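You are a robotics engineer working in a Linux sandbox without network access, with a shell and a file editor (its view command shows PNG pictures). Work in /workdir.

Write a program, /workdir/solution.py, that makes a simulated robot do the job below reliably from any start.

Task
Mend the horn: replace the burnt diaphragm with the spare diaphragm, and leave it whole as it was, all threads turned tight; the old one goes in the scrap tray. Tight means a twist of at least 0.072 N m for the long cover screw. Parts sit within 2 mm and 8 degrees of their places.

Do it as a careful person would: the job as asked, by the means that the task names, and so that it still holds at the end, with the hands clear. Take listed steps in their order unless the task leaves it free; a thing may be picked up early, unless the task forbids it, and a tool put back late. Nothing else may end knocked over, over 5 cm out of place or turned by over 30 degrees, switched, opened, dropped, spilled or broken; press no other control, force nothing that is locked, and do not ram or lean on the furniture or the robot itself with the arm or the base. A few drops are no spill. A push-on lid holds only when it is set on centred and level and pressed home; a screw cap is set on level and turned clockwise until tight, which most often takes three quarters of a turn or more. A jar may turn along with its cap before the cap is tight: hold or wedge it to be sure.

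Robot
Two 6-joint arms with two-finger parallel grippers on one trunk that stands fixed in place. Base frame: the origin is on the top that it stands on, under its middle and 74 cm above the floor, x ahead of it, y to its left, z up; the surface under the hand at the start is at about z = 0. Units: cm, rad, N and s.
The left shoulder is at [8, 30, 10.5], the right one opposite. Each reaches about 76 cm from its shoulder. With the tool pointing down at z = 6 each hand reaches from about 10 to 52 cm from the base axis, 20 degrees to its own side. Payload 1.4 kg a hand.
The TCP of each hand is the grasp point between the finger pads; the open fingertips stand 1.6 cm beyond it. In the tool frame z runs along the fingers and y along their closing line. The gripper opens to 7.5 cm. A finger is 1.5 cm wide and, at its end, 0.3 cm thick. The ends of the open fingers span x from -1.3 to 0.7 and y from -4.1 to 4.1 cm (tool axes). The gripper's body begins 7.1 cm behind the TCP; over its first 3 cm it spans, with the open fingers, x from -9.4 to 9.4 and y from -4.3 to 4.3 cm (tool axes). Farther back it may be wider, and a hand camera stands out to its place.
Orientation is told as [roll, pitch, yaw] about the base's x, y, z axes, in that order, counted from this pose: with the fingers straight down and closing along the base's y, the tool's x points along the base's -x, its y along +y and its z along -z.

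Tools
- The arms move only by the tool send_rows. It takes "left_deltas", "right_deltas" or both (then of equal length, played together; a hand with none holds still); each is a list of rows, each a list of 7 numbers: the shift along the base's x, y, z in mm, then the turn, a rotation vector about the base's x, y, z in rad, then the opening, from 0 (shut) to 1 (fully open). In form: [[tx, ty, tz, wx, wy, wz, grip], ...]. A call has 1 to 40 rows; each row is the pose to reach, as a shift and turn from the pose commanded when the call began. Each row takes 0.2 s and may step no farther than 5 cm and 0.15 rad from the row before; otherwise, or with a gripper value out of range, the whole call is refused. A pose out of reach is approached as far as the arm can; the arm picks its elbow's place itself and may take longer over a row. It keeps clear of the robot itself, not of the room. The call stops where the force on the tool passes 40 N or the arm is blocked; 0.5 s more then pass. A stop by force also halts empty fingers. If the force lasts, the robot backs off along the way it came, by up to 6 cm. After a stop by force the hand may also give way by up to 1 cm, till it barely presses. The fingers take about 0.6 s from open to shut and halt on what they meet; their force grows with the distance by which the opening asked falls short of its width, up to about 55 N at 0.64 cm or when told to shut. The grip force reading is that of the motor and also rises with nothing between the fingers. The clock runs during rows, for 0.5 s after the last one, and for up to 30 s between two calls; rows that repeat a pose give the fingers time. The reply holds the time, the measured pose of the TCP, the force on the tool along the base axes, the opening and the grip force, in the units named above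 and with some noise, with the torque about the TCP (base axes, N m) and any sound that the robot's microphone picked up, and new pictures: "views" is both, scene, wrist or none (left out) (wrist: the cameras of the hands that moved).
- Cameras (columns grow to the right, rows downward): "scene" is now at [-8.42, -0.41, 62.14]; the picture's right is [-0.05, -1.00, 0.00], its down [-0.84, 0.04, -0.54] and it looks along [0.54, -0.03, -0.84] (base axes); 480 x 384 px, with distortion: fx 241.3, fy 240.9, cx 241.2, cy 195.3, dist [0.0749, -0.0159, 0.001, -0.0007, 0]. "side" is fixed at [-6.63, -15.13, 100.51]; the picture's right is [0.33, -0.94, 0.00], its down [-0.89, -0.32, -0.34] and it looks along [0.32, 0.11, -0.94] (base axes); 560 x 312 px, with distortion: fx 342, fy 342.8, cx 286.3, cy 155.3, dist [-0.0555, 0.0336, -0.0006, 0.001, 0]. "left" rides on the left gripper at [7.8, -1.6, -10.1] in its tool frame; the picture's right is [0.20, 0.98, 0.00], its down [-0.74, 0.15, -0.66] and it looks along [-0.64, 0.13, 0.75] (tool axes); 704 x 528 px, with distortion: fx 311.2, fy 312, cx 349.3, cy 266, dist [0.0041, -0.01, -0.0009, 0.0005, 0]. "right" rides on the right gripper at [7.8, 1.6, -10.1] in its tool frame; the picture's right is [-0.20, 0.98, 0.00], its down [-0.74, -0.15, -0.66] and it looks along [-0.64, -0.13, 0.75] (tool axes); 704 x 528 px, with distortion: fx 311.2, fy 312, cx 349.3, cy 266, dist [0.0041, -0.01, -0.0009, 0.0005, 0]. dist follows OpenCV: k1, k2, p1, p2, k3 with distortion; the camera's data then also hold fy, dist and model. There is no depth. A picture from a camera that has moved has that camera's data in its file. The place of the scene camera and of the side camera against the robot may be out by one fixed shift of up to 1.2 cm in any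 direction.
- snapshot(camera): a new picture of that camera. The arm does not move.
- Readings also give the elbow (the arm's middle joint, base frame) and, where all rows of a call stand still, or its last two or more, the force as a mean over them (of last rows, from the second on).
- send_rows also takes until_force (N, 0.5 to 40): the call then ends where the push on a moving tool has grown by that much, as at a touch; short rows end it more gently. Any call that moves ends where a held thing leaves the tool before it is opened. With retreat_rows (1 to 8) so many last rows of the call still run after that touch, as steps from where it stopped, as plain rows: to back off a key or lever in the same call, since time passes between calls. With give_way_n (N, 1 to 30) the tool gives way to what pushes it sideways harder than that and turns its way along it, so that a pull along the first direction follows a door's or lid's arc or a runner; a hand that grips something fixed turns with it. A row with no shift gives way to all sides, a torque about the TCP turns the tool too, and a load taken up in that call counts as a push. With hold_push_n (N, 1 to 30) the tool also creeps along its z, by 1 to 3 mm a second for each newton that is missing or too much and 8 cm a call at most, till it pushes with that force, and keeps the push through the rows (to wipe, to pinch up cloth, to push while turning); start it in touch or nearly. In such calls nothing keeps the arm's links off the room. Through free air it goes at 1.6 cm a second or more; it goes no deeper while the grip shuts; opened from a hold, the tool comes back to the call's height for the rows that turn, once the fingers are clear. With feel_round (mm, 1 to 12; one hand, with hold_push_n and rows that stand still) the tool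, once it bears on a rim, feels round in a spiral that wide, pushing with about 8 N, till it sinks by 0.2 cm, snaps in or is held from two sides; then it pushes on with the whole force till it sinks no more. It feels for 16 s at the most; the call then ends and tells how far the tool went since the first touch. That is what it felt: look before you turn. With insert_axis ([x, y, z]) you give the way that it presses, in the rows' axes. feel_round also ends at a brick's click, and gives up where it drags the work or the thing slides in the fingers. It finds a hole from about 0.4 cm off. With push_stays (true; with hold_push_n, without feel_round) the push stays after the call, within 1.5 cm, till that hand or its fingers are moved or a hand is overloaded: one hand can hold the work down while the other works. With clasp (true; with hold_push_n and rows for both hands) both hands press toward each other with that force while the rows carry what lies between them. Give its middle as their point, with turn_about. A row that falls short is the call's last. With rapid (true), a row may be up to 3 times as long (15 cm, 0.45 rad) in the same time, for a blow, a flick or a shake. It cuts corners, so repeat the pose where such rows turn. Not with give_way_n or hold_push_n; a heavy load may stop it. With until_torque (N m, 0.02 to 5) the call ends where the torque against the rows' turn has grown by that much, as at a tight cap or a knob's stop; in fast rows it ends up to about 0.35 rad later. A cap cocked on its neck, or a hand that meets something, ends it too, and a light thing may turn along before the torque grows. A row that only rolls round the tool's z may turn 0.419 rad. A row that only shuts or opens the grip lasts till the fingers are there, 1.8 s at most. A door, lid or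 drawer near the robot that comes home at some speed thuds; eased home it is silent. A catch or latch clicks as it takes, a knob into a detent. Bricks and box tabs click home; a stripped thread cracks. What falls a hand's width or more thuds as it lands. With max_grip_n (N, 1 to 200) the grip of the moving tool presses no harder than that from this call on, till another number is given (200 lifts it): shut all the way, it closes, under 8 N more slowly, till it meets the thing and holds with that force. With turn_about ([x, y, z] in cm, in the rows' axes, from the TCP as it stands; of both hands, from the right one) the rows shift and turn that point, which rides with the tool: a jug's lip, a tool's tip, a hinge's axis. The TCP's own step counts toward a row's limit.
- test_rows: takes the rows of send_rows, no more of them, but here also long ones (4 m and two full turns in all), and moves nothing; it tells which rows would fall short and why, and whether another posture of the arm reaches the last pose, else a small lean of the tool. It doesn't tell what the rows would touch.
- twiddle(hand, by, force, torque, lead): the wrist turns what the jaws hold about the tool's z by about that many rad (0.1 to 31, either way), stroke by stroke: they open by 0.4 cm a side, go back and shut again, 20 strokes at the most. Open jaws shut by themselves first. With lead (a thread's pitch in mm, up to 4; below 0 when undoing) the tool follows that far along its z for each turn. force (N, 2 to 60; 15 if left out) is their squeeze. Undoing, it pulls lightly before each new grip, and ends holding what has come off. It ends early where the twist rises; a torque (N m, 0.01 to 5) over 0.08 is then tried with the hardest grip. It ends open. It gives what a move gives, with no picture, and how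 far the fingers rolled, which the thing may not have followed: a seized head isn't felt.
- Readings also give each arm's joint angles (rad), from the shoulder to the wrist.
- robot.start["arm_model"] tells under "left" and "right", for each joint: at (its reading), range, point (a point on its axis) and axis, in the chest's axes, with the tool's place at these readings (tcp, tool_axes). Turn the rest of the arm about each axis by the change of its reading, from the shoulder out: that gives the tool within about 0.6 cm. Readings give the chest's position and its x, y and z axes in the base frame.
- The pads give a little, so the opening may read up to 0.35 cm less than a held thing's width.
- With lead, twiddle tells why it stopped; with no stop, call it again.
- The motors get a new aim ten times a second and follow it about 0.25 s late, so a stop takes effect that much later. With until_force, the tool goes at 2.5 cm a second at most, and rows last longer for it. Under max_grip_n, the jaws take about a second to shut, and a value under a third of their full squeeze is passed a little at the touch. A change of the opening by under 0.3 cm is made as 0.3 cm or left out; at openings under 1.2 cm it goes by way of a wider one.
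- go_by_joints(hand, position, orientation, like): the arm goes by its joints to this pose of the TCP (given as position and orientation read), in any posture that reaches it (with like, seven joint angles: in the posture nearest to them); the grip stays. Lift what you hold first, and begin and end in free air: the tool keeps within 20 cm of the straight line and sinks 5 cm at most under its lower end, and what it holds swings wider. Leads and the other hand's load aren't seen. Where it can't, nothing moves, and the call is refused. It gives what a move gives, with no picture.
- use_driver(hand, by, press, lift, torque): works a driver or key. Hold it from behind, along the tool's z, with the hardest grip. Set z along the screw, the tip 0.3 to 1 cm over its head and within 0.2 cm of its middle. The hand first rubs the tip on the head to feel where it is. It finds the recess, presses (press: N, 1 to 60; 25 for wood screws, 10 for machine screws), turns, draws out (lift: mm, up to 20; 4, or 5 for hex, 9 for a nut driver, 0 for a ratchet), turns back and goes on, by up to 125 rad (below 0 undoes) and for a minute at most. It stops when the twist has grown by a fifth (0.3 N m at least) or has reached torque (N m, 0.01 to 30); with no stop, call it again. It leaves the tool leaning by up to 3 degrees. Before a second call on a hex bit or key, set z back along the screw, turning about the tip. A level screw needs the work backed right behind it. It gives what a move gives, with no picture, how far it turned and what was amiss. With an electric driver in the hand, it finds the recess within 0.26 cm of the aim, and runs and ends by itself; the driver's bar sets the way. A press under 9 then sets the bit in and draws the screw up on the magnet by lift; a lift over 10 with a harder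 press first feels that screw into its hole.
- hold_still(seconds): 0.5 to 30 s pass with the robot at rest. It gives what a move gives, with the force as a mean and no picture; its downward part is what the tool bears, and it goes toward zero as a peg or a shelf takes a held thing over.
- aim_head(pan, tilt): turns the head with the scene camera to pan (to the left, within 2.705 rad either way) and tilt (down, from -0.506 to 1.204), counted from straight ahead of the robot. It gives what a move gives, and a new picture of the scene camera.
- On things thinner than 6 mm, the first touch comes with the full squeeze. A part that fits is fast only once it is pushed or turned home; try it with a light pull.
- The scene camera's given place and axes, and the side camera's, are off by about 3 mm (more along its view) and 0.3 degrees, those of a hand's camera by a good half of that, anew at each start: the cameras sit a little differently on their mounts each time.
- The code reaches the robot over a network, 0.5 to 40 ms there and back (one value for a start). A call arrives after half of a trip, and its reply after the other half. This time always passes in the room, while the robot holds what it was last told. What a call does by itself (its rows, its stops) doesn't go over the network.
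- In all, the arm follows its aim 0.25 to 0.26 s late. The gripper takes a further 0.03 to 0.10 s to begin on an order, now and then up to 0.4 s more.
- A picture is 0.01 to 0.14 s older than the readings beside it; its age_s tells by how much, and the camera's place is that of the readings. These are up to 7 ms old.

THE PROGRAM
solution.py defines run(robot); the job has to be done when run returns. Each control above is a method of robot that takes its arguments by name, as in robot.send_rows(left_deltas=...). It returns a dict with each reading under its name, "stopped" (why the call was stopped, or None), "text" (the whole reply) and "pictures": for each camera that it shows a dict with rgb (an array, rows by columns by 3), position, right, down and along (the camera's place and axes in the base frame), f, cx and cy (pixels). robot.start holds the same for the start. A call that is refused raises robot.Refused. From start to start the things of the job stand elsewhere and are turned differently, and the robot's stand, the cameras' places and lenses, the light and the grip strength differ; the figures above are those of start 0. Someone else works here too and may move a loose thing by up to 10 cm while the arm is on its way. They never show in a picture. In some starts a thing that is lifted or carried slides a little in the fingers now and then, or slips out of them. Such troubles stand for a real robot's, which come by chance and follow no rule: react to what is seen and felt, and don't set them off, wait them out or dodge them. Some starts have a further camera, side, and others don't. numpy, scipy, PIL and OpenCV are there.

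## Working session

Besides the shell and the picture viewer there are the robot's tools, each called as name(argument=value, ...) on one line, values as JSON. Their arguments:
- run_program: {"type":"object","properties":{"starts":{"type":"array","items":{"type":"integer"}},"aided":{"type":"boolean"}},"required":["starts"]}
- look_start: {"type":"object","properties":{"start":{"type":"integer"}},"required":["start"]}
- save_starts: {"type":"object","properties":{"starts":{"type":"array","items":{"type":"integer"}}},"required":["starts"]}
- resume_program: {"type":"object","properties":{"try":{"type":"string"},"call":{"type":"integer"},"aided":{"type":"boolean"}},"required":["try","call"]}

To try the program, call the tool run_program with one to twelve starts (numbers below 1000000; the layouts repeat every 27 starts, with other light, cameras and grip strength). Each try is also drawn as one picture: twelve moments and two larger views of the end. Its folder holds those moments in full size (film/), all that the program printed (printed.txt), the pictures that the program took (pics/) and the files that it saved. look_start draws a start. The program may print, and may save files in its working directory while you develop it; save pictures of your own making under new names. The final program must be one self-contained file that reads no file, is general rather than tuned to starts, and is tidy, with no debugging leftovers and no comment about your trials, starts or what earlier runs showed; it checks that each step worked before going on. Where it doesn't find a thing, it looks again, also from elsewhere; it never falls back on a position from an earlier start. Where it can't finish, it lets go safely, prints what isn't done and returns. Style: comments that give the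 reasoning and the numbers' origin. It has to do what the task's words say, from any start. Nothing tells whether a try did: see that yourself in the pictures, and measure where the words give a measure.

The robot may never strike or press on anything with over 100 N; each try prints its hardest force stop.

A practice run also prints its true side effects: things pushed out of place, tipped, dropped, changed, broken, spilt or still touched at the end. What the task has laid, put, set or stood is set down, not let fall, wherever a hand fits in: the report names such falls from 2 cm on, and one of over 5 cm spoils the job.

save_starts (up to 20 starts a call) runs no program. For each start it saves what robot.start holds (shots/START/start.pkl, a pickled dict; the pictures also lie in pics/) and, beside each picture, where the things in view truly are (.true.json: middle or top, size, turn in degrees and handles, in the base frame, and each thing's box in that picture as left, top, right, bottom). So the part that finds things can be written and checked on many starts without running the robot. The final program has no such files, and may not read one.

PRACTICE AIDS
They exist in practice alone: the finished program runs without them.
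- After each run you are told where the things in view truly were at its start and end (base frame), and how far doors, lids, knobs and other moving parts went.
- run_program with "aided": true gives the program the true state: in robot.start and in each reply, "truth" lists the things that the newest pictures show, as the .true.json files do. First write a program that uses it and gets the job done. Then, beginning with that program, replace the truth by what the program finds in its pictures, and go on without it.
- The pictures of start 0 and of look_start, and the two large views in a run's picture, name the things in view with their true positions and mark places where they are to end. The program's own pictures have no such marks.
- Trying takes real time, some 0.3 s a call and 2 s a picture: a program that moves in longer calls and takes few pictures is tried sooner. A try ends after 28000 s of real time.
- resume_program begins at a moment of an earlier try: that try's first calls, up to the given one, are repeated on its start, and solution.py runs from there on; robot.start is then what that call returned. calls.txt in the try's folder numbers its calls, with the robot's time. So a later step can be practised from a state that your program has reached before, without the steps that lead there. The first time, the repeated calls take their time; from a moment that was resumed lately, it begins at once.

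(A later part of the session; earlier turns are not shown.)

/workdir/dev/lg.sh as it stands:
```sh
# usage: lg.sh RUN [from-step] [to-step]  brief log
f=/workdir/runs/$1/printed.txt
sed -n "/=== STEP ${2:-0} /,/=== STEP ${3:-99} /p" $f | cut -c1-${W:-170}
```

```bash
cd /workdir; bash dev/lg.sh 031_start2 0 3;  bash dev/lg.sh 031_start2 7 8 | head -90
```

```text
=== STEP 0 find the things call 0 t 0.0 real 0
= left.grip(1.50) None at [39.68 29.53 11.25] w 1.54 F [-0.1, 0.0, 0.6] calls 1
= left.grip(7.50) None at [23.68 30.31 27.89] w 7.50 F [0.1, -2.3, -1.0] calls 1
= right.grip(1.50) None at [ 39.72 -29.47  11.87] w 1.46 F [0.6, -0.6, -0.5] calls 1
= right.grip(7.50) None at [ 23.64 -30.25  27.75] w 7.50 F [-0.6, 0.8, -2.1] calls 1
> overview() #6 t15
= search(view, horn) True [38.39 -9.85  0.  ] yaw -0 
= search(view, tool block) True [ 46.7  -45.79   0.  ] yaw -13 ERR [12.  -1.9  0. ] mm yaw -0 tilt 0
= search(view, scrap tray) True [40.37 18.5   0.  ] yaw 1 ERR [15.7  5.   0. ] mm yaw 1 tilt 0
= search(view, screw block) True [28.01  6.23  0.  ] yaw 1 
= search(view, pad) True [ 33.98 -25.96   0.  ] yaw -20 ERR [10.8  0.4  0. ] mm yaw -1 tilt 0
= search(view, bottle) True [ 24.23 -38.08   0.  ] yaw -12 ERR [ 9.3 -0.8  0. ] mm yaw -11 tilt 0
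= search(view, spare diaphragm) True [ 29.05 -25.25   0.  ] yaw -140 ERR [ 8.5  0.5 -6. ] mm yaw -1 tilt 14
> inspect(horn, left) #9 t22
 .  12 l horn 0.91/191 step [-11.   -7.3   2.3  -2.6   2.7   2.4] sd [23.5 23.5 19.2  3.1  2.9  6.4] ERR [ 6.4  4.9 -0.5] mm yaw 1 tilt 0
> inspect(horn, right) #12 t35
 .  15 r horn 0.98/114 step [-4.5  2.7 -0.4  0.8 -0.5  1.8] sd [20.9 19.  12.9  2.8  3.1  3.5] ERR [ 1.4  0.6 -0.5] mm yaw 1 tilt 0
=== STEP 1 lay the spare diaphragm ready call 15 t 46.5 real 23
> inspect(spare diaphragm, right, left) #15 t46
 = search(view, spare diaphragm) True [ 28.39 -25.44   0.  ] yaw -136 ERR [ 1.9 -1.4 -6. ] mm yaw 3 tilt 14
 .  17 r spare diaphragm 0.74/122 step [-0.   0.   7.8 10.1  3.  -0.3] sd [13.4 12.7  7.2  6.9  6.9  5.9] ERR [-3.5 -1.5 -2.2] mm yaw 3 tilt 14
> park_part(spare diaphragm) #17 t50
 = waiting_place(spare diaphragm, (right,left)) (right,[ 0.25 -0.25  2.65],[ 22.65 -12.85   0.  ]) 
 > pick(right, spare diaphragm, [ 0.25 -0.25  2.65]) #17 t50
  = right.grip(7.50) None at [ 28.34 -24.81   8.07] w 7.50 F [0.0, -0.1, -0.7] calls 1
  .  20 r spare diaphragm 0.67/100 step [ 1.2  1.3 -1.   1.4  0.7 -0.8] sd [3.3 2.1 2.3 0.9 1.1 0.6] ERR [-2.5 -1.5 -2.1] mm yaw 2 tilt 14
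  .  22 r spare diaphragm 0.62/95 step [-0.3 -0.4 -0.   0.2  0.5 -0.2] sd [0.9 0.8 0.7 0.4 0.5 0.3] ERR [-2.9 -1.5 -1.8] mm yaw 1 tilt 14
  .  24 r spare diaphragm 0.62/91 step [-0.3 -0.4 -0.2  0.1  0.2 -0. ] sd [0.6 0.5 0.5 0.3 0.4 0.3] ERR [-3.6 -1.6 -2. ] mm yaw 1 tilt 14
  = right.settle([ 27.15 -25.26   2.94], (0.15,0.15,0.10), 0.03) True at [ 27.1  -25.28   2.95] w 7.50 F [-0.8, -0.9, 0.5] calls 2
  = right.grip(0) None at [ 27.13 -25.28   2.95] w 6.05 F [1.4, 1.2, 1.4] calls 1
  = right.grip(7.50) None at [ 27.13 -25.28   2.95] w 7.50 F [0.3, 0.5, 0.1] calls 1
  = right.dip(3) -0.10 at [ 28.05 -25.08   6.11] w 7.50 F [1.1, 1.5, 0.9] calls 3
 < pick False
< park_part False
> inspect(spare diaphragm, right, left) #31 t70
 = search(view, spare diaphragm) True [ 28.03 -25.61   0.  ] yaw -139 ERR [-1.7 -3.1 -6. ] mm yaw 0 tilt 14
 .  33 r spare diaphragm 0.69/124 step [-0.   0.   3.6 11.5  4.9 -0.5] sd [12.3 12.3  5.3  6.9  6.9  5.8] ERR [-3.7 -2.2 -3.1] mm yaw 0 tilt 14
> park_part(spare diaphragm) #33 t76
 = waiting_place(spare diaphragm, (right,left)) (right,[ 0.25 -0.25  2.65],[ 22.65 -12.85   0.  ]) 
 > pick(right, spare diaphragm, [ 0.25 -0.25  2.65]) #33 t76
  = right.grip(7.50) None at [ 28.19 -24.77   7.65] w 7.50 F [-0.7, -0.6, -0.3] calls 1
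  .  36 r spare diaphragm 0.69/103 step [ 0.2  0.3  0.2 -0.   0.2  0.1] sd [2.  1.8 1.4 0.8 0.8 1. ] ERR [-3.7 -2.6 -3.2] mm yaw 0 tilt 14
  .  38 r spare diaphragm 0.72/108 step [-0.6 -1.   0.1 -0.   0.1  0.2] sd [0.5 0.6 0.5 0.3 0.4 0.3] ERR [-4.2 -1.5 -3.2] mm yaw -0 tilt 14
  .  40 r spare diaphragm 0.62/91 step [-0.4  0.   0.3  0.   0.1 -0. ] sd [0.4 0.5 0.4 0.2 0.3 0.2] ERR [-4.1 -1.2 -3. ] mm yaw -0 tilt 14
  = right.settle([ 27.08 -25.23   2.83], (0.15,0.15,0.10), 0.03) True at [ 27.12 -25.14   2.77] w 7.50 F [-0.8, -0.6, -1.2] calls 0
  = right.grip(0) None at [ 27.15 -25.17   2.85] w 5.70 F [2.6, 1.1, 0.2] calls 1
  = right.dip(3) -0.04 at [ 28.05 -24.85   5.91] w 5.50 F [-0.4, -0.4, -0.3] calls 3
  .  45 r spare diaphragm 0.86/105 step [-0.4 -0.1 -0.1  0.2 -0.2  0. ] sd [1.4 1.4 1.3 1.7 1.7 1.8] ERR [-2.4 -1.8 -3.5] mm yaw 2 tilt 21
 < pick True
 > set_down(right, [ 22.65 -12.85   0.  ]) #45 t97
  .  47 r spare diaphragm 0.96/119 step [ 0.1 -0.2  0.2 -0.2 -0.4  0.2] sd [1.  1.  1.3 1.3 1.3 0.6] ERR [-3.6  1.4 -2.9] mm yaw -3 tilt 12
  = right.dip(-1.60) 0.01 at [ 22.89 -13.18   2.41] w 5.50 F [-2.3, 0.0, 1.3] calls 3
  = right.grip(7.50) None at [ 22.89 -13.18   2.43] w 7.50 F [0.9, 0.5, -0.8] calls 1
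  = right.dip(3.50) 0.00 at [ 23.76 -12.46   6.07] w 7.50 F [-0.1, 0.6, 0.5] calls 2
  .  55 r spare diaphragm 0.86/134 step [-0.1  0.3 -2.1 -0.7  0.4 -0.1] sd [5.1 5.  2.  0.6 0.5 2. ] ERR [-3.2  2.  -0. ] mm yaw -1 tilt 0
  = right.grip(7.50) None at [ 23.83 -12.42   6.29] w 7.50 F [0.4, 0.6, -0.5] calls 1
< park_part True
> inspect(spare diaphragm, right, left) #56 t118
 = search(view, spare diaphragm) True [ 23.06 -12.77   0.  ] yaw -17 ERR [-1.4  2.3  0. ] mm yaw -1 tilt 0
 .  58 r spare diaphragm 0.74/117 step [ 0.  -0.  -0.9 -0.   0.4 -0. ] sd [12.2 12.2  5.1  6.8  6.8  5.7] ERR [-1.3  2.4 -0.9] mm yaw -1 tilt 0
=== STEP 2 take the driver call 58 t 122.2 real 70
> inspect(tool block, right) #58 t122
 .  60 r tool block 0.89/42 step [-15.9 -12.7  -1.1  -0.1   0.2  -2. ] sd [12.5 13.8  2.6  0.4  0.4  5.8] ERR [-3.1 -6.9 -0. ] mm yaw -2 tilt 0
.  62 r tool block 1.00/71 step [-2.2  1.  -0.2 -0.3  0.2  0.1] sd [1.8 1.4 2.1 0.4 0.4 0.4] ERR [-4.8 -5.9  0. ] mm yaw -2 tilt 0
.  62 r driver 0.94/179 step [ 0.5 -0.4 -0.4 -0.6  0.2  0. ] sd [1.6 1.6 0.5 1.2 1.2 5.7] ERR [-3.3 -5.7 -0.1] mm tilt [-0.1 -0.1]
.  64 r tool block 0.96/49 step [ 0.4  1.9  1.   0.  -0.   0.1] sd [1.  1.  1.2 0.3 0.3 0.2] ERR [-3.8 -3.4  0. ] mm yaw -1 tilt 0
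.  64 r driver 0.92/170 step [-0.4  0.3 -0.   0.   0.1  0.1] sd [1.2 0.5 0.4 0.2 0.4 0.6] ERR [-2.7 -3.6 -0.1] mm tilt [-0.1  0. ]
.  66 r tool block 1.00/31 step [ 0.2 -0.2  0.6 -0.  -0.  -0.1] sd [1.  0.7 1.  0.3 0.3 0.2] ERR [-3.7 -3.5  0. ] mm yaw -1 tilt 0
.  66 r driver 0.95/166 step [-0.7  0.1  0.   0.1  0.  -0.2] sd [0.9 0.4 0.4 0.2 0.3 0.4] ERR [-2.7 -3.9 -0.1] mm tilt [-0. -0.]
= right.settle([ 41.96 -45.    16.98], (0.15,0.15,0.15), 0.02) True at [ 41.98 -45.02  16.97] w 7.50 F [-2.5, 0.2, -1.4] calls 0
= right.grip(0) None at [ 42.   -45.02  17.07] w 4.18 F [0.1, 0.0, 0.0] calls 1
.  68 r driver 0.97/112 step [-0.4 -0.2  0.3  0.1  0.  -0.2] sd [1.2 1.1 0.6 1.1 1.2 1.7] ERR [-3.  -2.9  0.1] mm tilt [-0.  -0.1]
.  68 r tool block 1.00/30 step [ 0.1 -0.1  0.2 -0.  -0.  -0. ] sd [0.7 0.5 0.3 0.3 0.2 0.2] ERR [-3.6 -3.8  0. ] mm yaw -1 tilt 0
.  73 r driver 0.99/107 step [-0.1  0.1  0.   0.   0.   0.1] sd [1.  0.3 0.3 0.2 0.4 0.4] ERR [-1.1 -3.6  2. ] mm tilt [-0.2  0.1]
=== STEP 3 undo the cover screws call 73 t 148.4 real 89
=== STEP 7 put in the spare diaphragm call 290 t 479.8 real 498
> inspect(spare diaphragm, left) #290 t480
 = search(view, spare diaphragm) True [ 22.69 -13.14   0.  ] yaw -8 ERR [-5.1 -1.4  0. ] mm yaw 8 tilt 0
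 .  292 l spare diaphragm 0.70/121 step [ 0.1 -0.2  3.5 -0.7  0.9  2.6] sd [12.5 12.4  5.5  6.9  6.8  5.7] ERR [-5.2 -1.3  2.9] mm yaw 11 tilt 0
> install(spare diaphragm) #292 t487
 > pick(left, spare diaphragm, [-0.42  0.53  2.49]) #292 t487
  = left.grip(7.50) None at [ 22.46 -13.06   7.43] w 7.46 F [0.0, -0.5, 0.2] calls 1
  .  295 l spare diaphragm 0.63/104 step [-0.7 -1.8  2.   0.2  0.   0. ] sd [1.1 1.8 1.7 0.6 0.6 0.5] ERR [-6.3 -0.4  2.8] mm yaw 11 tilt 0
  .  297 l spare diaphragm 0.73/112 step [-0.4 -0.4 -0.2  0.1 -0.   0.2] sd [0.4 0.4 0.6 0.3 0.3 0.4] ERR [-6.6 -0.7  2.7] mm yaw 11 tilt 0
  .  299 l spare diaphragm 0.63/95 step [ 0.9  0.7 -0.1  0.2  0.1  0.2] sd [0.4 0.4 0.5 0.2 0.2 0.3] ERR [-6.3 -0.6  3. ] mm yaw 11 tilt 0
  = left.settle([ 22.23 -12.5    2.8 ], (0.15,0.15,0.10), 0.03) True at [ 22.13 -12.49   2.76] w 7.46 F [-1.4, 1.6, 0.2] calls 0
  = left.grip(0) None at [ 22.11 -12.5    2.78] w 5.73 F [0.1, 0.0, -0.5] calls 1
  = left.dip(3) 0.08 at [ 22.25 -12.93   5.72] w 5.47 F [0.7, -0.8, -0.8] calls 3
  .  304 l spare diaphragm 0.62/73 step [-0.1 -1.  -0.  -0.2 -0.1 -0.5] sd [1.3 1.5 1.3 1.8 1.6 1.8] ERR [-5.7 -0.9  3.9] mm yaw 10 tilt 4
 < pick True
 > seat(spare diaphragm) #304 t505
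  .  306 l spare diaphragm 0.51/63 step [ 0.2 -0.2  0.   0.1 -0.4  0. ] sd [0.9 1.1 1.3 1.4 1.2 1. ] ERR [-1.  -0.1  0.5] mm yaw 11 tilt 7
  .  306 l horn 1.00/154 step [-1.6  0.5 -0.2  0.   0.1 -0.2] sd [3.5 3.2 2.7 0.4 0.4 0.5] ERR [-2.   0.3 -0.2] mm yaw -1 tilt 0
  X  308 l spare diaphragm 0.40/33 step [ 0.5 -0.9 -0.4  0.1  0.1 -0.1] sd [0.9 1.1 1.3 1.4 1.2 0.9] ERR [-0.6 -0.8  0.7] mm yaw 10 tilt 2
  .  308 l horn 0.98/204 step [-0.1 -0.1  0.  -0.   0.1 -0.1] sd [0.4 0.4 0.6 0.2 0.2 0.2] ERR [-2.   0.2 -0.2] mm yaw -1 tilt 0
  X  310 l spare diaphragm 0.39/30 step [ 0.4 -0.5 -0.2  0.3 -0.1  0.2] sd [1.2 1.5 1.7 2.  1.7 1.1] ERR [-0.9 -1.   0.4] mm yaw 10 tilt 1
  .  310 l horn 0.95/189 step [-0.3 -0.1  0.1 -0.   0.1 -0.1] sd [0.3 0.3 0.5 0.2 0.1 0.2] ERR [-2.1  0.2 -0.2] mm yaw -1 tilt 0
  = left.settle([37.13 -9.35 10.99], (0.06,0.06,0.15), 0.01, [0.7  0.05 2.51]) True at [37.1  -9.36 11.01] w 5.47 F [-3.1, 2.8, -1.2] calls 0
  .  311 l horn 0.94/187 step [-0.2 -0.1  0.  -0.   0.1 -0.1] sd [0.3 0.3 0.3 0.1 0.1 0.1] ERR [-2.1  0.2 -0.2] mm yaw -1 tilt 0
  X  311 l spare diaphragm 0.37/28 step [ 0.3 -0.4 -0.3 -0.1 -0.1  0.5] sd [1.2 1.5 1.7 2.  1.7 1.1] ERR [-0.8 -1.   0.4] mm yaw 10 tilt 1
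  = left.dip(-0.79, [0.7  0.05 2.51]) 0.35 at [37.17 -9.4  10.43] w 5.47 F [-1.2, 1.3, 0.7] calls 3
  X  315 l spare diaphragm 0.36/27 step [ 0.1 -0.4 -0.3  0.4  0.8  0.5] sd [1.5 1.8 2.1 2.4 2.  1.2] ERR [-0.1 -0.3 -0.4] mm yaw 11 tilt 0
  .  315 l horn 1.00/187 step [ 0.2  0.5 -0.3  0.   0.   0. ] sd [0.3 0.3 0.3 0.1 0.1 0.1] ERR [-2.1  0.2 -0.2] mm yaw -1 tilt 0
  = left.settle([37.12 -9.35 10.26], (0.06,0.06,0.10), 0.02, [0.7  0.05 2.51]) False at [37.13 -9.38 10.44] w 5.47 F [-0.2, 1.3, 1.1] calls 3
  X  319 l spare diaphragm 0.42/32 step [-0.  -0.2 -0.1  0.6  0.7 -0.1] sd [1.7 2.1 2.4 2.8 2.3 1.3] ERR [-0.5 -0.1 -0.3] mm yaw 11 tilt 0
  .  319 l horn 1.00/189 step [-0.1  0.4 -0.2  0.   0.  -0. ] sd [0.3 0.3 0.3 0.1 0.1 0.1] ERR [-2.1  0.2 -0.2] mm yaw -1 tilt 0
  = left.settle([37.12 -9.35 10.26], (0.06,0.06,0.10), 0.02, [0.7  0.05 2.51]) False at [37.14 -9.39 10.46] w 5.47 F [-0.9, 1.7, 1.7] calls 3
  X  323 l spare diaphragm 0.39/30 step [-0.1 -0.2 -0.1  0.6  0.8 -0. ] sd [1.9 2.3 2.7 3.1 2.6 1.4] ERR [-0.4 -0.3 -0.2] mm yaw 11 tilt 0
  .  323 l horn 0.99/187 step [ 0.   0.3 -0.1  0.  -0.  -0. ] sd [0.3 0.3 0.3 0.1 0.1 0.1] ERR [-2.1  0.2 -0.2] mm yaw -1 tilt 0
  = left.settle([37.12 -9.35 10.26], (0.06,0.06,0.10), 0.02, [0.7  0.05 2.51]) False at [37.15 -9.42 10.49] w 5.47 F [-1.7, 2.1, 0.7] calls 3
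  = left.grip(7.50) None at [37.1  -9.38 10.47] w 7.49 F [-2.5, 2.5, -0.8] calls 1
  = left.dip(3) 0.16 at [37.07 -9.35 13.34] w 7.49 F [0.3, -1.2, -1.0] calls 3
  .  331 l horn 0.93/144 step [-0.  -0.8  1.3 -0.1 -0.1 -0.1] sd [0.3 0.3 0.6 0.1 0.1 0.1] ERR [-2.1  0.4 -0.2] mm yaw -1 tilt 0
  .  331 l spare diaphragm 0.56/57 step [-0.3 -0.5  2.   0.2  0.3  1.9] sd [1.5 1.5 1.5 1.7 1.7 1.7] ERR [-1.  -0.1  0.1] mm yaw 13 tilt 0
  = left.grip(7.50) None at [37.08 -9.31 13.18] w 7.49 F [-2.9, 1.8, -0.5] calls 1
 < seat False
< install False
> inspect(horn, left) #332 t540
 .  334 l horn 0.99/228 step [-1.1 -0.9 -0.9  0.1  0.  -0.1] sd [0.7 0.8 1.5 0.2 0.2 0.1] ERR [-2.2  0.3 -0.2] mm yaw -1 tilt 0
> install(spare diaphragm) #334 t543
 > pick(left, spare diaphragm, [-0.42  0.53  2.49]) #334 t543
  = left.grip(7.50) None at [37.14 -9.48 15.64] w 7.49 F [2.0, -0.1, 0.6] calls 1
  .  337 l horn 0.95/95 step [ 0.9  0.4  0.6 -0.1 -0.1  0. ] sd [0.7 0.8 1.3 0.2 0.2 0.1] ERR [-2.2  0.2 -0.2] mm yaw -1 tilt 0
  .  337 l spare diaphragm 0.65/70 step [-0.   0.5 -0.1  0.  -0.   0.1] sd [0.5 0.5 0.5 0.3 0.4 0.5] ERR [-1.   0.1  0.2] mm yaw 13 tilt 0
  .  339 l horn 0.98/176 step [-0.2 -0.  -0.5  0.   0.1  0. ] sd [0.5 0.4 0.6 0.1 0.1 0.1] ERR [-2.3  0.2 -0.2] mm yaw -1 tilt 0
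  .  339 l spare diaphragm 0.57/56 step [-0.1  0.  -0.1 -0.  -0.1 -0. ] sd [0.4 0.4 0.4 0.3 0.3 0.3] ERR [-1.1  0.2  0.2] mm yaw 13 tilt 0
  .  341 l horn 0.98/183 step [-0.4 -0.3  0.1  0.   0.  -0. ] sd [0.5 0.4 0.5 0.1 0.1 0.1] ERR [-2.3  0.2 -0.2] mm yaw -1 tilt 0
  .  341 l spare diaphragm 0.46/46 step [-0.1 -0.2  0.  -0.  -0.   0. ] sd [0.4 0.3 0.4 0.2 0.2 0.3] ERR [-1.1  0.1  0.2] mm yaw 13 tilt 0
  = left.settle([37.18 -9.47 10.52], (0.15,0.15,0.10), 0.03) True at [37.2  -9.42 10.56] w 7.49 F [-0.6, 3.4, -0.2] calls 0
  = left.grip(0) None at [37.19 -9.34 10.47] w 5.50 F [-0.9, 2.0, 0.7] calls 1
  = left.dip(3) 0.01 at [37.12 -9.12 13.38] w 5.47 F [1.6, -2.9, -0.3] calls 3
  .  346 l spare diaphragm 0.59/55 step [ 1.5 -0.   0.1 -0.1  0.   0.4] sd [1.3 1.5 1.3 1.8 1.6 1.8] ERR [ 0.3 -0.4  0.7] mm yaw 14 tilt 3
  .  346 l horn 0.99/199 step [ 0.7  0.1  0.9 -0.1  0.   0. ] sd [0.4 0.4 0.6 0.1 0.1 0.1] ERR [-2.3  0.2 -0.2] mm yaw -1 tilt 0
 < pick True
 > seat(spare diaphragm) #346 t560
  .  348 l spare diaphragm 0.55/67 step [ 0.   0.1 -0.  -0.1 -0.1 -0.2] sd [0.9 1.1 1.3 1.4 1.2 0.9] ERR [-0.  -0.7  0.1] mm yaw 13 tilt 5
  .  348 l horn 0.98/181 step [ 0.4  0.2 -0.  -0.1  0.   0. ] sd [0.4 0.4 0.5 0.1 0.1 0.1] ERR [-2.3  0.2 -0.2] mm yaw -1 tilt 0
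  .  350 l spare diaphragm 0.56/51 step [ 0.1 -0.1 -0.   0.1  0.  -0.3] sd [0.9 1.1 1.3 1.4 1.2 0.8] ERR [-0.1 -1.6 -0.9] mm yaw 13 tilt 4
  .  350 l horn 0.97/193 step [-0.2  0.1 -0.8  0.   0.1  0. ] sd [0.3 0.3 0.5 0.1 0.1 0.1] ERR [-2.3  0.2 -0.2] mm yaw -1 tilt 0
  X  352 l spare diaphragm 0.36/28 step [-0.2  0.3  0.1  1.6  1.1  0. ] sd [0.9 1.1 1.3 1.4 1.2 0.8] ERR [-1.2 -2.2 -0.5] mm yaw 13 tilt 1
  .  352 l horn 1.00/193 step [-0.7 -0.4 -0.1  0.1 -0.  -0. ] sd [0.5 0.4 0.5 0.1 0.1 0.1] ERR [-2.3  0.2 -0.2] mm yaw -1 tilt 0
  = left.settle([37.06 -9.29 10.97], (0.06,0.06,0.15), 0.01, [0.64 0.02 2.52]) True at [37.1  -9.3  10.95] w 5.46 F [-1.9, 2.4, -2.3] calls 4
  .  357 l horn 0.96/186 step [-0.4 -0.3  0.3  0.   0.  -0. ] sd [0.3 0.3 0.4 0.1 0.1 0.1] ERR [-2.3  0.2 -0.2] mm yaw -1 tilt 0
  X  357 l spare diaphragm 0.33/25 step [-0.2  0.5  0.2  1.5  0.8  0. ] sd [0.9 1.1 1.3 1.4 1.2 0.8] ERR [-1.1 -1.8 -0.1] mm yaw 13 tilt 1
  = left.dip(-0.74, [0.64 0.02 2.52]) 0.36 at [37.2  -9.39 10.34] w 5.46 F [-0.7, 0.0, 2.4] calls 3
  .  361 l spare diaphragm 0.48/37 step [ 0.2 -0.3  0.2  1.4  1.   0.3] sd [1.2 1.5 1.7 2.  1.7 1. ] ERR [ 0.  -2.3 -0.8] mm yaw 14 tilt 0
  .  361 l horn 0.99/188 step [ 0.   0.  -0.6  0.1  0.   0. ] sd [0.3 0.3 0.4 0.1 0.1 0.1] ERR [-2.3  0.2 -0.2] mm yaw -1 tilt 0
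  = left.settle([37.   -9.2  10.18], (0.06,0.06,0.10), 0.02, [0.6  0.02 2.53]) False at [37.14 -9.33 10.4 ] w 5.46 F [-1.0, 1.7, 1.0] calls 3
  X  365 l spare diaphragm 0.42/32 step [-0.4  0.7  0.3  0.2  0.3 -0. ] sd [1.1 1.2 1.3 1.4 1.3 0.9] ERR [-0.7 -1.7 -0.3] mm yaw 14 tilt 0
  .  365 l horn 0.99/188 step [-0.2  0.2 -0.2  0.1  0.  -0. ] sd [0.3 0.3 0.3 0.1 0.1 0.1] ERR [-2.3  0.2 -0.2] mm yaw -1 tilt 0
  = left.settle([37.   -9.2  10.18], (0.06,0.06,0.10), 0.02, [0.6  0.02 2.53]) False at [37.13 -9.37 10.43] w 5.46 F [1.5, -3.4, 5.0] calls 3
  X  369 l spare diaphragm 0.44/34 step [-0.3  0.5  0.3  0.3  0.3 -0.1] sd [1.4 1.6 1.8 2.  1.7 1.1] ERR [-0.7 -2.2  0.1] mm yaw 13 tilt 0
  .  369 l horn 0.99/189 step [-0.3 -0.3  0.1  0.   0.  -0.1] sd [0.3 0.3 0.3 0.1 0.1 0.1] ERR [-2.3  0.2 -0.2] mm yaw -1 tilt 0
  = left.settle([37.   -9.2  10.18], (0.06,0.06,0.10), 0.02, [0.6  0.02 2.53]) False at [37.14 -9.34 10.41] w 5.46 F [1.5, -3.1, 3.8] calls 3
  = left.grip(7.50) None at [37.09 -9.28 10.42] w 7.46 F [-1.1, -1.0, 0.1] calls 1
  = left.dip(3) 0.11 at [37.05 -9.01 13.18] w 7.46 F [1.1, -2.3, 1.3] calls 3
  .  377 l horn 0.91/161 step [ 1.1  0.1  1.  -0.2 -0.   0. ] sd [0.4 0.4 0.6 0.1 0.1 0.1] ERR [-2.4  0.2 -0.2] mm yaw -1 tilt 0
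  .  377 l spare diaphragm 0.52/52 step [ 1.   0.6  1.8 -0.3  0.2 -0.1] sd [1.5 1.5 1.5 1.7 1.7 1.7] ERR [-1.  -0.1  0. ] mm yaw 13 tilt 0
  = left.grip(7.50) None at [36.97 -9.03 13.04] w 7.46 F [1.7, -2.9, 0.0] calls 1
 < seat False
< install False
> inspect(horn, left) #378 t597
 .  380 l horn 0.98/230 step [-0.2  0.3 -0.9  0.1  0.   0. ] sd [0.7 0.8 1.4 0.2 0.2 0.1] ERR [-2.4  0.2 -0.2] mm yaw -1 tilt 0
> install(spare diaphragm) #380 t600
 > pick(left, spare diaphragm, [-0.42  0.53  2.49]) #380 t600
```

```bash
cd /workdir; bash dev/lg.sh 031_start1 0 3; bash dev/lg.sh 031_start1 3 5 | grep -vE "^ *(\. |p )"; bash dev/lg.sh 031_start2 3 5 | grep -vE "^ *(\. |p )"
```

```text
=== STEP 0 find the things call 0 t 0.0 real 0
= left.grip(1.50) None at [39.12 29.42 11.14] w 1.54 F [0.3, 0.5, -0.1] calls 1
= left.grip(7.50) None at [23.66 30.17 27.77] w 7.45 F [0.2, 1.0, -0.5] calls 1
= right.grip(1.50) None at [ 39.86 -29.62  11.91] w 1.48 F [1.0, -0.4, 1.1] calls 1
= right.grip(7.50) None at [ 23.7  -30.14  27.86] w 7.51 F [-0.1, 0.2, 0.0] calls 1
> overview() #6 t15
= search(view, horn) True [33.06 -4.52  0.  ] yaw 0 
= search(view, tool block) False 
= search(view, scrap tray) True [35.02 24.2   0.  ] yaw 1 ERR [12.2 12.   0. ] mm yaw 1 tilt 0
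= search(view, screw block) True [22.55 11.82  0.  ] yaw 1 ERR [7.5 8.2 0. ] mm yaw 1 tilt 0
= search(view, pad) True [ 23.46 -22.77   0.  ] yaw -0 ERR [1.6 2.3 0. ] mm yaw -0 tilt 0
= search(view, bottle) False 
= search(view, spare diaphragm) True [18.2  -0.75  0.  ] yaw 40 ERR [-1.   6.5  0. ] mm yaw 5 tilt 0
> hunt(tool block) #9 t22
 > overview() #9 t22
 = search(view, tool block) False 
 .  12 l horn 0.85/181 step [  0.7   9.8 -21.1   3.5   0.1  -2.3] sd [26.6 27.1 25.   3.3  2.9  6.4] ERR [ 5.  -0.7 -0.5] mm yaw -1 tilt 0
 = search(view, tool block) True [ 39.01 -38.69   0.  ] yaw -38 ERR [-4.9  2.1  0. ] mm yaw -1 tilt 0
> inspect(horn, left) #12 t31
 .  15 l horn 0.99/107 step [2.  2.6 3.8 0.1 0.6 0.2] sd [5.  5.3 8.4 1.  0.9 0.3] ERR [12.5 -4.3 -0.5] mm yaw 0 tilt 0
> inspect(horn, right) #15 t38
 .  18 r horn 0.86/111 step [-11.5  28.9   6.1   4.2  -1.9   0.1] sd [20.2 19.4 12.8  2.9  3.   3. ] ERR [  0.4 -12.7  -0.5] mm yaw -2 tilt 0
=== STEP 1 lay the spare diaphragm ready call 18 t 50.2 real 26
> inspect(spare diaphragm, right, left) #18 t50
 = search(view, spare diaphragm) True [18.73 -1.4   0.  ] yaw 41 ERR [ 4.3 -0.   0. ] mm yaw 6 tilt 0
 .  20 r spare diaphragm 0.66/117 step [ 0.  -0.   2.1  0.4 -0.2 -0.2] sd [13.1 12.6  5.7  6.8  6.9  5.7] ERR [ 4.1 -0.6  1.6] mm yaw 6 tilt 0
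> park_part(spare diaphragm) #20 t55
 = waiting_place(spare diaphragm, (right,left)) (right,[-0.25 -0.25  2.65],[18.32 -1.69  0.  ]) 
 > pick(right, spare diaphragm, [-0.25 -0.25  2.65]) #20 t55
  = right.grip(7.50) None at [19.09 -1.21  7.67] w 7.51 F [-0.5, -0.4, -0.9] calls 1
  .  23 r spare diaphragm 0.60/96 step [-0.   0.5  0.8  0.  -0.1  0.2] sd [2.3 1.4 1.6 0.8 0.7 0.8] ERR [ 3.6 -1.2  0.9] mm yaw 6 tilt 0
  .  25 r spare diaphragm 0.65/102 step [-0.5  0.6 -0.3  0.1 -0.   0.3] sd [0.6 0.6 0.8 0.4 0.4 0.4] ERR [ 3.1 -0.9  1. ] mm yaw 7 tilt 0
  .  27 r spare diaphragm 0.61/93 step [-0.7  0.3 -0.3  0.   0.1  0.1] sd [0.4 0.4 0.6 0.3 0.3 0.4] ERR [ 2.1 -0.9  1.5] mm yaw 6 tilt 0
  = right.settle([18.51 -1.85  2.79], (0.15,0.15,0.10), 0.03) True at [18.43 -1.83  2.74] w 7.51 F [0.9, 1.0, -0.5] calls 1
  = right.grip(0) None at [18.37 -1.84  2.72] w 6.03 F [-0.2, 0.1, -0.7] calls 1
  = right.grip(7.50) None at [18.39 -1.84  2.72] w 7.51 F [-0.3, 1.1, 0.5] calls 1
  = right.dip(3) -0.01 at [18.7  -1.27  5.78] w 7.51 F [-0.1, 0.5, -2.9] calls 3
 < pick False
< park_part False
> inspect(spare diaphragm, right, left) #33 t74
 = search(view, spare diaphragm) True [18.63 -1.49  0.  ] yaw 32 ERR [ 3.3 -0.9  0. ] mm yaw -3 tilt 0
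 .  35 r spare diaphragm 0.79/133 step [0.  0.  1.2 0.7 0.2 0. ] sd [12.5 12.4  5.3  6.8  6.9  5.7] ERR [ 3.4 -1.1  1.1] mm yaw -3 tilt 0
=== STEP 2 take the driver call 35 t 76.9 real 42
> inspect(tool block, right) #35 t77
 .  38 r tool block 0.96/130 step [  1.5 -20.4  -0.5  -1.3  -0.8   0.8] sd [13.2 14.2  2.6  0.8  1.   6. ] ERR [-13.1  -6.5   0. ] mm yaw -0 tilt 0
.  40 r tool block 0.99/77 step [  1.8 -13.3  -1.3  -2.4   0.5  -0.1] sd [3.8 5.6 4.1 1.  0.7 1.4] ERR [-17.5 -14.2   0. ] mm yaw -2 tilt 0
.  40 r driver 0.93/149 step [ 1.1 -0.3 -0.7 -0.8  0.5  0.9] sd [1.6 1.6 0.5 1.2 1.2 5.7] ERR [-14.8 -14.6  -0.2] mm tilt [0.3 0.4]
.  42 r tool block 1.00/52 step [ 0.3  0.3  0.4 -0.   0.2  0.2] sd [1.1 1.3 0.9 0.3 0.3 0.3] ERR [-17.4 -15.7   0.1] mm yaw -2 tilt 0
.  42 r driver 0.93/172 step [-0.5 -0.  -0.1  0.   0.3 -0.2] sd [1.3 0.6 0.4 0.2 0.5 0.6] ERR [-15.3 -15.8  -0.2] mm tilt [0.3 0.3]
.  44 r tool block 1.00/34 step [ 0.2  0.   0.3  0.  -0.  -0. ] sd [1.  0.8 0.7 0.3 0.3 0.2] ERR [-17.4 -15.7   0.1] mm yaw -2 tilt 0
.  44 r driver 0.96/175 step [-0.1 -0.2 -0.2 -0.  -0.2 -0.2] sd [1.  0.4 0.4 0.2 0.3 0.4] ERR [-15.1 -15.9  -0.3] mm tilt [0.2 0.4]
= right.settle([ 35.37 -38.22  16.97], (0.15,0.15,0.15), 0.02) True at [ 35.25 -38.21  16.97] w 7.51 F [1.8, 0.6, 0.9] calls 6
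= right.grip(0) None at [ 35.26 -38.21  16.96] w 4.18 F [0.0, -0.1, 0.8] calls 1
.  52 r driver 0.98/122 step [ 0.5 -0.5  0.3  0.  -0.5 -0.1] sd [1.2 1.1 0.7 1.2 1.2 1.7] ERR [-15.1 -16.5  -0.1] mm tilt [-0.1  0.6]
.  52 r tool block 1.00/35 step [ 0.1 -0.4  0.1  0.   0.  -0.1] sd [0.7 0.5 0.4 0.3 0.2 0.2] ERR [-17.  -15.2   0.1] mm yaw -2 tilt 0
.  57 r driver 0.99/112 step [ 0.1 -0.1  0.  -0.  -0.1 -0.1] sd [0.8 0.3 0.3 0.2 0.4 0.4] ERR [-11.2 -14.9   0.3] mm tilt [-0.6  0.4]
=== STEP 3 undo the cover screws call 57 t 122.2 real 70
=== STEP 3 undo the cover screws call 57 t 122.2 real 70
> inspect(horn, left) #57 t122
> drive(2, False) #60 t132
 > aim_driver(2, 11.45, (0,0)) #60 t132
  = right.settle([30.92 -9.19 27.81], (0.05,0.05,0.25), 0.03, [11.98 -0.11 11.17]) True at [30.71 -9.21 27.72] w 4.18 F [1.7, 1.3, 0.2] calls 6
 < aim_driver True
 > run_driver(2, 10.70, False) #74 t153
  = right.dip(-0.99, [11.98 -0.11 11.17]) 0.11 at [31.06 -8.84 26.71] w 4.18 F [-1.6, -2.4, -3.0] calls 3
  = right.dip(1.55, [11.98 -0.11 11.17]) -0.01 at [30.29 -9.45 28.78] w 4.18 F [2.0, 0.1, -1.5] calls 3
 < run_driver True
> drive(0, False) #93 t173
 > aim_driver(0, 11.45, (0,0)) #93 t173
  = right.settle([37.22 -5.91 27.8 ], (0.05,0.05,0.25), 0.03, [11.98 -0.1  11.17]) True at [37.19 -5.79 27.83] w 4.18 F [2.7, 0.9, -0.4] calls 1
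 < aim_driver True
 > run_driver(0, 10.70, False) #102 t189
  = right.dip(-1.12, [11.97 -0.1  11.18]) 0.15 at [37.58 -5.52 26.68] w 4.18 F [0.4, -0.5, -3.0] calls 3
  = right.dip(1.55, [11.97 -0.1  11.18]) -0.10 at [36.89 -6.15 28.95] w 4.18 F [0.0, 0.9, -3.2] calls 3
 < run_driver True
> drive(1, False) #121 t209
 > aim_driver(1, 11.45, (0,0)) #121 t209
  = right.settle([31.14 -2.02 27.83], (0.05,0.05,0.25), 0.03, [11.99 -0.09 11.16]) True at [31.08 -1.9  27.7 ] w 4.18 F [3.0, 1.6, -0.3] calls 2
 < aim_driver True
 > run_driver(1, 10.70, False) #131 t228
  = right.dip(-0.97, [11.98 -0.09 11.16]) 0.08 at [31.32 -1.55 26.6 ] w 4.18 F [-1.5, -2.1, -4.1] calls 3
  = right.dip(1.58, [11.98 -0.09 11.16]) -0.05 at [30.65 -2.31 28.72] w 4.18 F [1.7, 0.6, -3.1] calls 3
 < run_driver True
=== STEP 4 take off the cover call 151 t 253.4 real 249
> park_part(cover) #151 t253
 = waiting_place(cover, (left)) (left,[-0.42  0.53  4.44],[ 13.14 -11.39   0.  ]) 
 > pick(left, cover, [-0.42  0.53  4.44]) #151 t253
  = left.grip(5.40) None at [31.82 -5.27 16.99] w 5.37 F [1.8, -1.7, 0.3] calls 1
  = left.settle([32.29 -5.8  12.22], (0.15,0.15,0.10), 0.03) True at [32.29 -5.77 12.17] w 5.37 F [-0.8, 1.7, 0.3] calls 1
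  = left.grip(0) None at [32.22 -5.82 12.19] w 3.92 F [-1.2, -0.8, 0.0] calls 1
  = left.dip(1.60) -0.19 at [32.12 -5.63 13.84] w 3.92 F [2.5, -2.1, -1.1] calls 3
  = left.dip(3) -0.06 at [31.83 -5.22 16.64] w 3.92 F [0.8, -1.8, -1.2] calls 3
 < pick True
 > set_down(left, [ 13.14 -11.39   0.  ]) #167 t276
  = left.dip(-1.25) 0.10 at [ 12.86 -10.4    4.3 ] w 3.92 F [0.1, 0.7, -0.3] calls 3
  = left.grip(5.40) None at [ 12.84 -10.39   4.32] w 5.42 F [-0.2, 0.6, -0.8] calls 1
  = left.dip(3.50) -0.16 at [ 12.84 -10.8    7.93] w 5.42 F [1.2, -1.6, -0.5] calls 3
  = left.grip(7.50) None at [ 12.85 -10.85   7.98] w 7.51 F [0.3, -1.2, 0.8] calls 1
< park_part True
=== STEP 5 take out the ring call 179 t 293.5 real 310
=== STEP 3 undo the cover screws call 73 t 148.4 real 89
> inspect(horn, left) #73 t148
> drive(2, False) #76 t158
 > aim_driver(2, 11.45, (0,0)) #76 t158
  = right.settle([ 36.33 -13.08  27.9 ], (0.05,0.05,0.25), 0.03, [12.16  0.01 11.11]) True at [ 36.06 -13.05  28.08] w 4.18 F [2.4, 1.1, -2.1] calls 2
 < aim_driver True
 > run_driver(2, 10.70, False) #86 t176
  = right.dip(-1.27, [12.15  0.01 11.12]) 0.22 at [ 36.6  -12.77  26.85] w 4.18 F [-3.3, -1.0, -1.9] calls 3
  = right.dip(1.57, [12.15  0.01 11.12]) 0.06 at [ 35.8  -13.21  28.71] w 4.18 F [0.8, 1.1, -3.9] calls 3
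 < run_driver True
> drive(0, False) #105 t196
 > aim_driver(0, 11.45, (0,0)) #105 t196
  = right.settle([42.52 -9.57 27.88], (0.05,0.05,0.25), 0.03, [12.14  0.01 11.12]) True at [42.63 -9.46 27.88] w 4.18 F [2.8, 2.1, -0.2] calls 2
 < aim_driver True
 > run_driver(0, 10.70, False) #115 t213
  = right.dip(-1.09, [12.15  0.01 11.11]) 0.12 at [43.07 -9.31 26.84] w 4.18 F [-1.8, 1.1, -3.3] calls 3
  = right.dip(1.57, [12.15  0.01 11.11]) -0.16 at [42.36 -9.78 28.92] w 4.18 F [-2.8, -0.8, -6.3] calls 3
 < run_driver True
> drive(1, False) #134 t233
 > aim_driver(1, 11.45, (0,0)) #134 t233
  = right.settle([36.38 -5.98 27.91], (0.05,0.05,0.25), 0.03, [12.19  0.01 11.08]) True at [36.36 -5.83 27.77] w 4.18 F [2.1, 1.0, -1.1] calls 2
 < aim_driver True
 > run_driver(1, 10.70, False) #144 t248
  = right.dip(-1.00, [12.18  0.01 11.08]) 0.08 at [36.72 -5.58 26.87] w 4.18 F [-1.8, 0.4, -2.4] calls 3
  = right.dip(1.58, [12.18  0.01 11.08]) 0.05 at [36.15 -6.27 28.83] w 4.18 F [1.0, 0.1, -3.8] calls 3
 < run_driver True
=== STEP 4 take off the cover call 164 t 273.9 real 261
> park_part(cover) #164 t274
 = waiting_place(cover, (left)) (left,[-0.42  0.53  4.44],[31.46 35.19  0.  ]) 
 > pick(left, cover, [-0.42  0.53  4.44]) #164 t274
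  = left.grip(5.40) None at [37.13 -9.38 17.32] w 5.41 F [-0.4, 0.3, 0.2] calls 1
  .w 167 l horn 0.98/47 step [ 1.  -4.2  5.4 -0.7 -0.5 -0.2] sd [2.1 1.9 1.8 0.3 0.3 0.3] ERR [-0.9 -0.4 -0.5] mm yaw -1 tilt 0
  = left.settle([37.41 -9.6  12.21], (0.15,0.15,0.10), 0.03) True at [37.29 -9.68 12.24] w 5.41 F [-1.6, 2.4, -1.2] calls 0
  = left.grip(0) None at [37.34 -9.6  12.25] w 3.97 F [-0.1, 0.2, 0.4] calls 1
  = left.dip(1.60) -0.07 at [37.17 -9.54 13.88] w 3.92 F [1.5, -2.6, -1.0] calls 3
  = left.dip(3) -0.19 at [36.78 -9.15 16.86] w 3.92 F [3.3, -3.2, 0.9] calls 3
 < pick True
 > set_down(left, [31.46 35.19  0.  ]) #179 t296
  = left.dip(-1.14) 0.00 at [30.58 35.07  4.17] w 3.92 F [-1.3, 0.5, -1.6] calls 2
  = left.grip(5.40) None at [30.58 35.03  4.18] w 5.42 F [-0.8, -0.2, -2.0] calls 1
  = left.dip(3.50) -0.03 at [31.33 35.15  7.73] w 5.42 F [-0.3, 0.3, -0.7] calls 2
  = left.grip(7.50) None at [31.72 35.21  8.65] w 7.50 F [-0.1, -0.7, 0.2] calls 1
< park_part True
=== STEP 5 take out the ring call 189 t 313.5 real 328
```

```bash
cd /workdir/dev; cat sh.py; python sh.py 031_start2 292_spare 295_spare 297_spare 299_spare 304_spare 306_spare 308_spare 315_spare 331_spare 337_spare 341_spare 346_spare
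```

```text
from lib import *
# usage: sh.py run pattern... : sheet of fit overlays
run=glob.glob('/workdir/runs/%03d_*'%int(sys.argv[1]))[0]; fs=[f for p in sys.argv[2:] for f in sorted(glob.glob(f'{run}/fits/{p}*.jpg'))]
c=min(len(fs),4 if len(fs)>6 else 3)
sheet([cv2.imread(f) for f in fs],'/workdir/v/a.png',c,1600//max(c,2),[os.path.basename(f) for f in fs])Traceback (most recent call last):
  File "/workdir/dev/sh.py", line 3, in <module>
    run=glob.glob('/workdir/runs/%03d_*'%int(sys.argv[1]))[0]; fs=[f for p in sys.argv[2:] for f in sorted(glob.glob(f'{run}/fits/{p}*.jpg'))]
                                         ~~~^^^^^^^^^^^^^
ValueError: invalid literal for int() with base 10: '031_start2'
```

View /workdir/v/a.png

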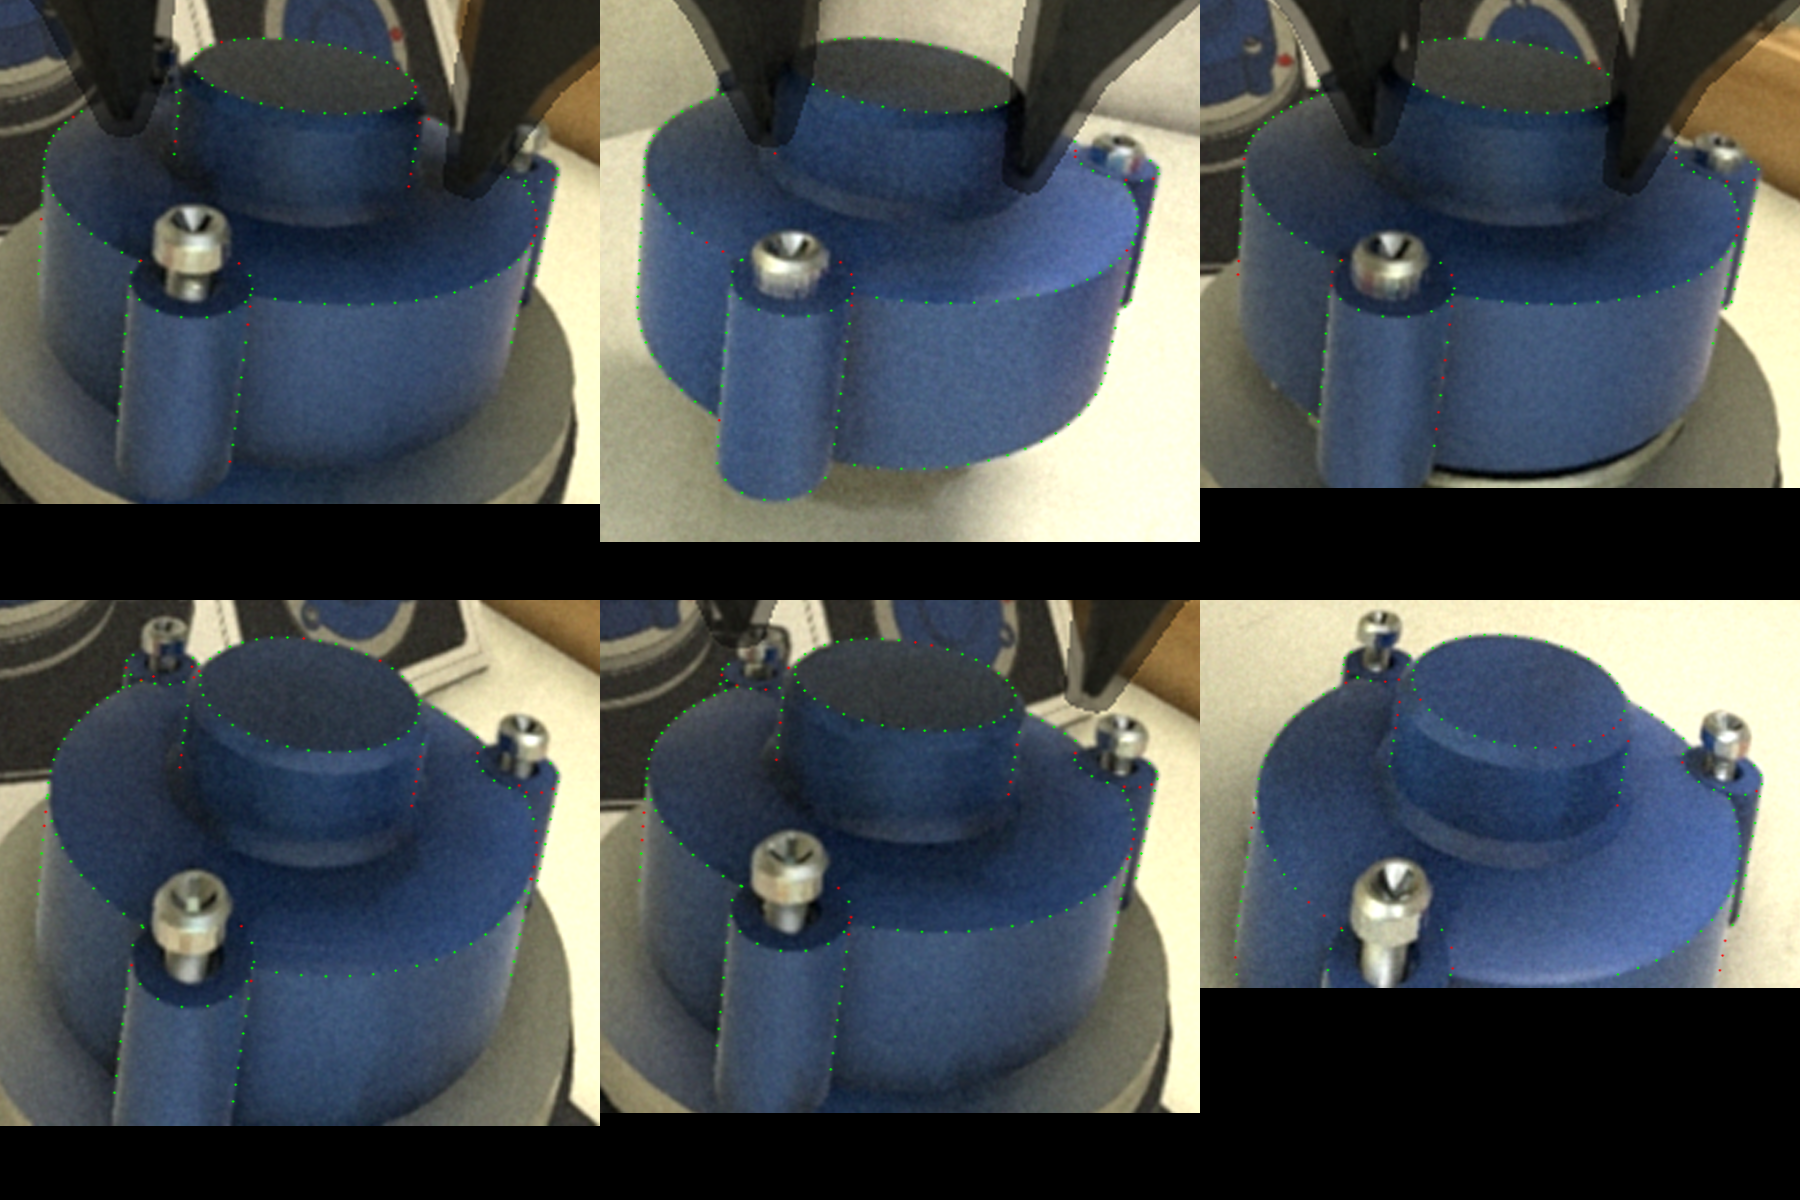

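```bash
cd /workdir/dev; sed -i "s|run=glob.glob('/workdir/runs/%03d_\*'%int(sys.argv\[1\]))\[0\]|run=glob.glob('/workdir/runs/%s*'%sys.argv[1])[0]|" sh.py; python sh.py 031_start2 292_spare 295_spare 297_spare 299_spare 304_spare 306_spare 308_spare 315_spare 331_spare 337_spare 341_spare 346_spare
```

```text
(no output)
```

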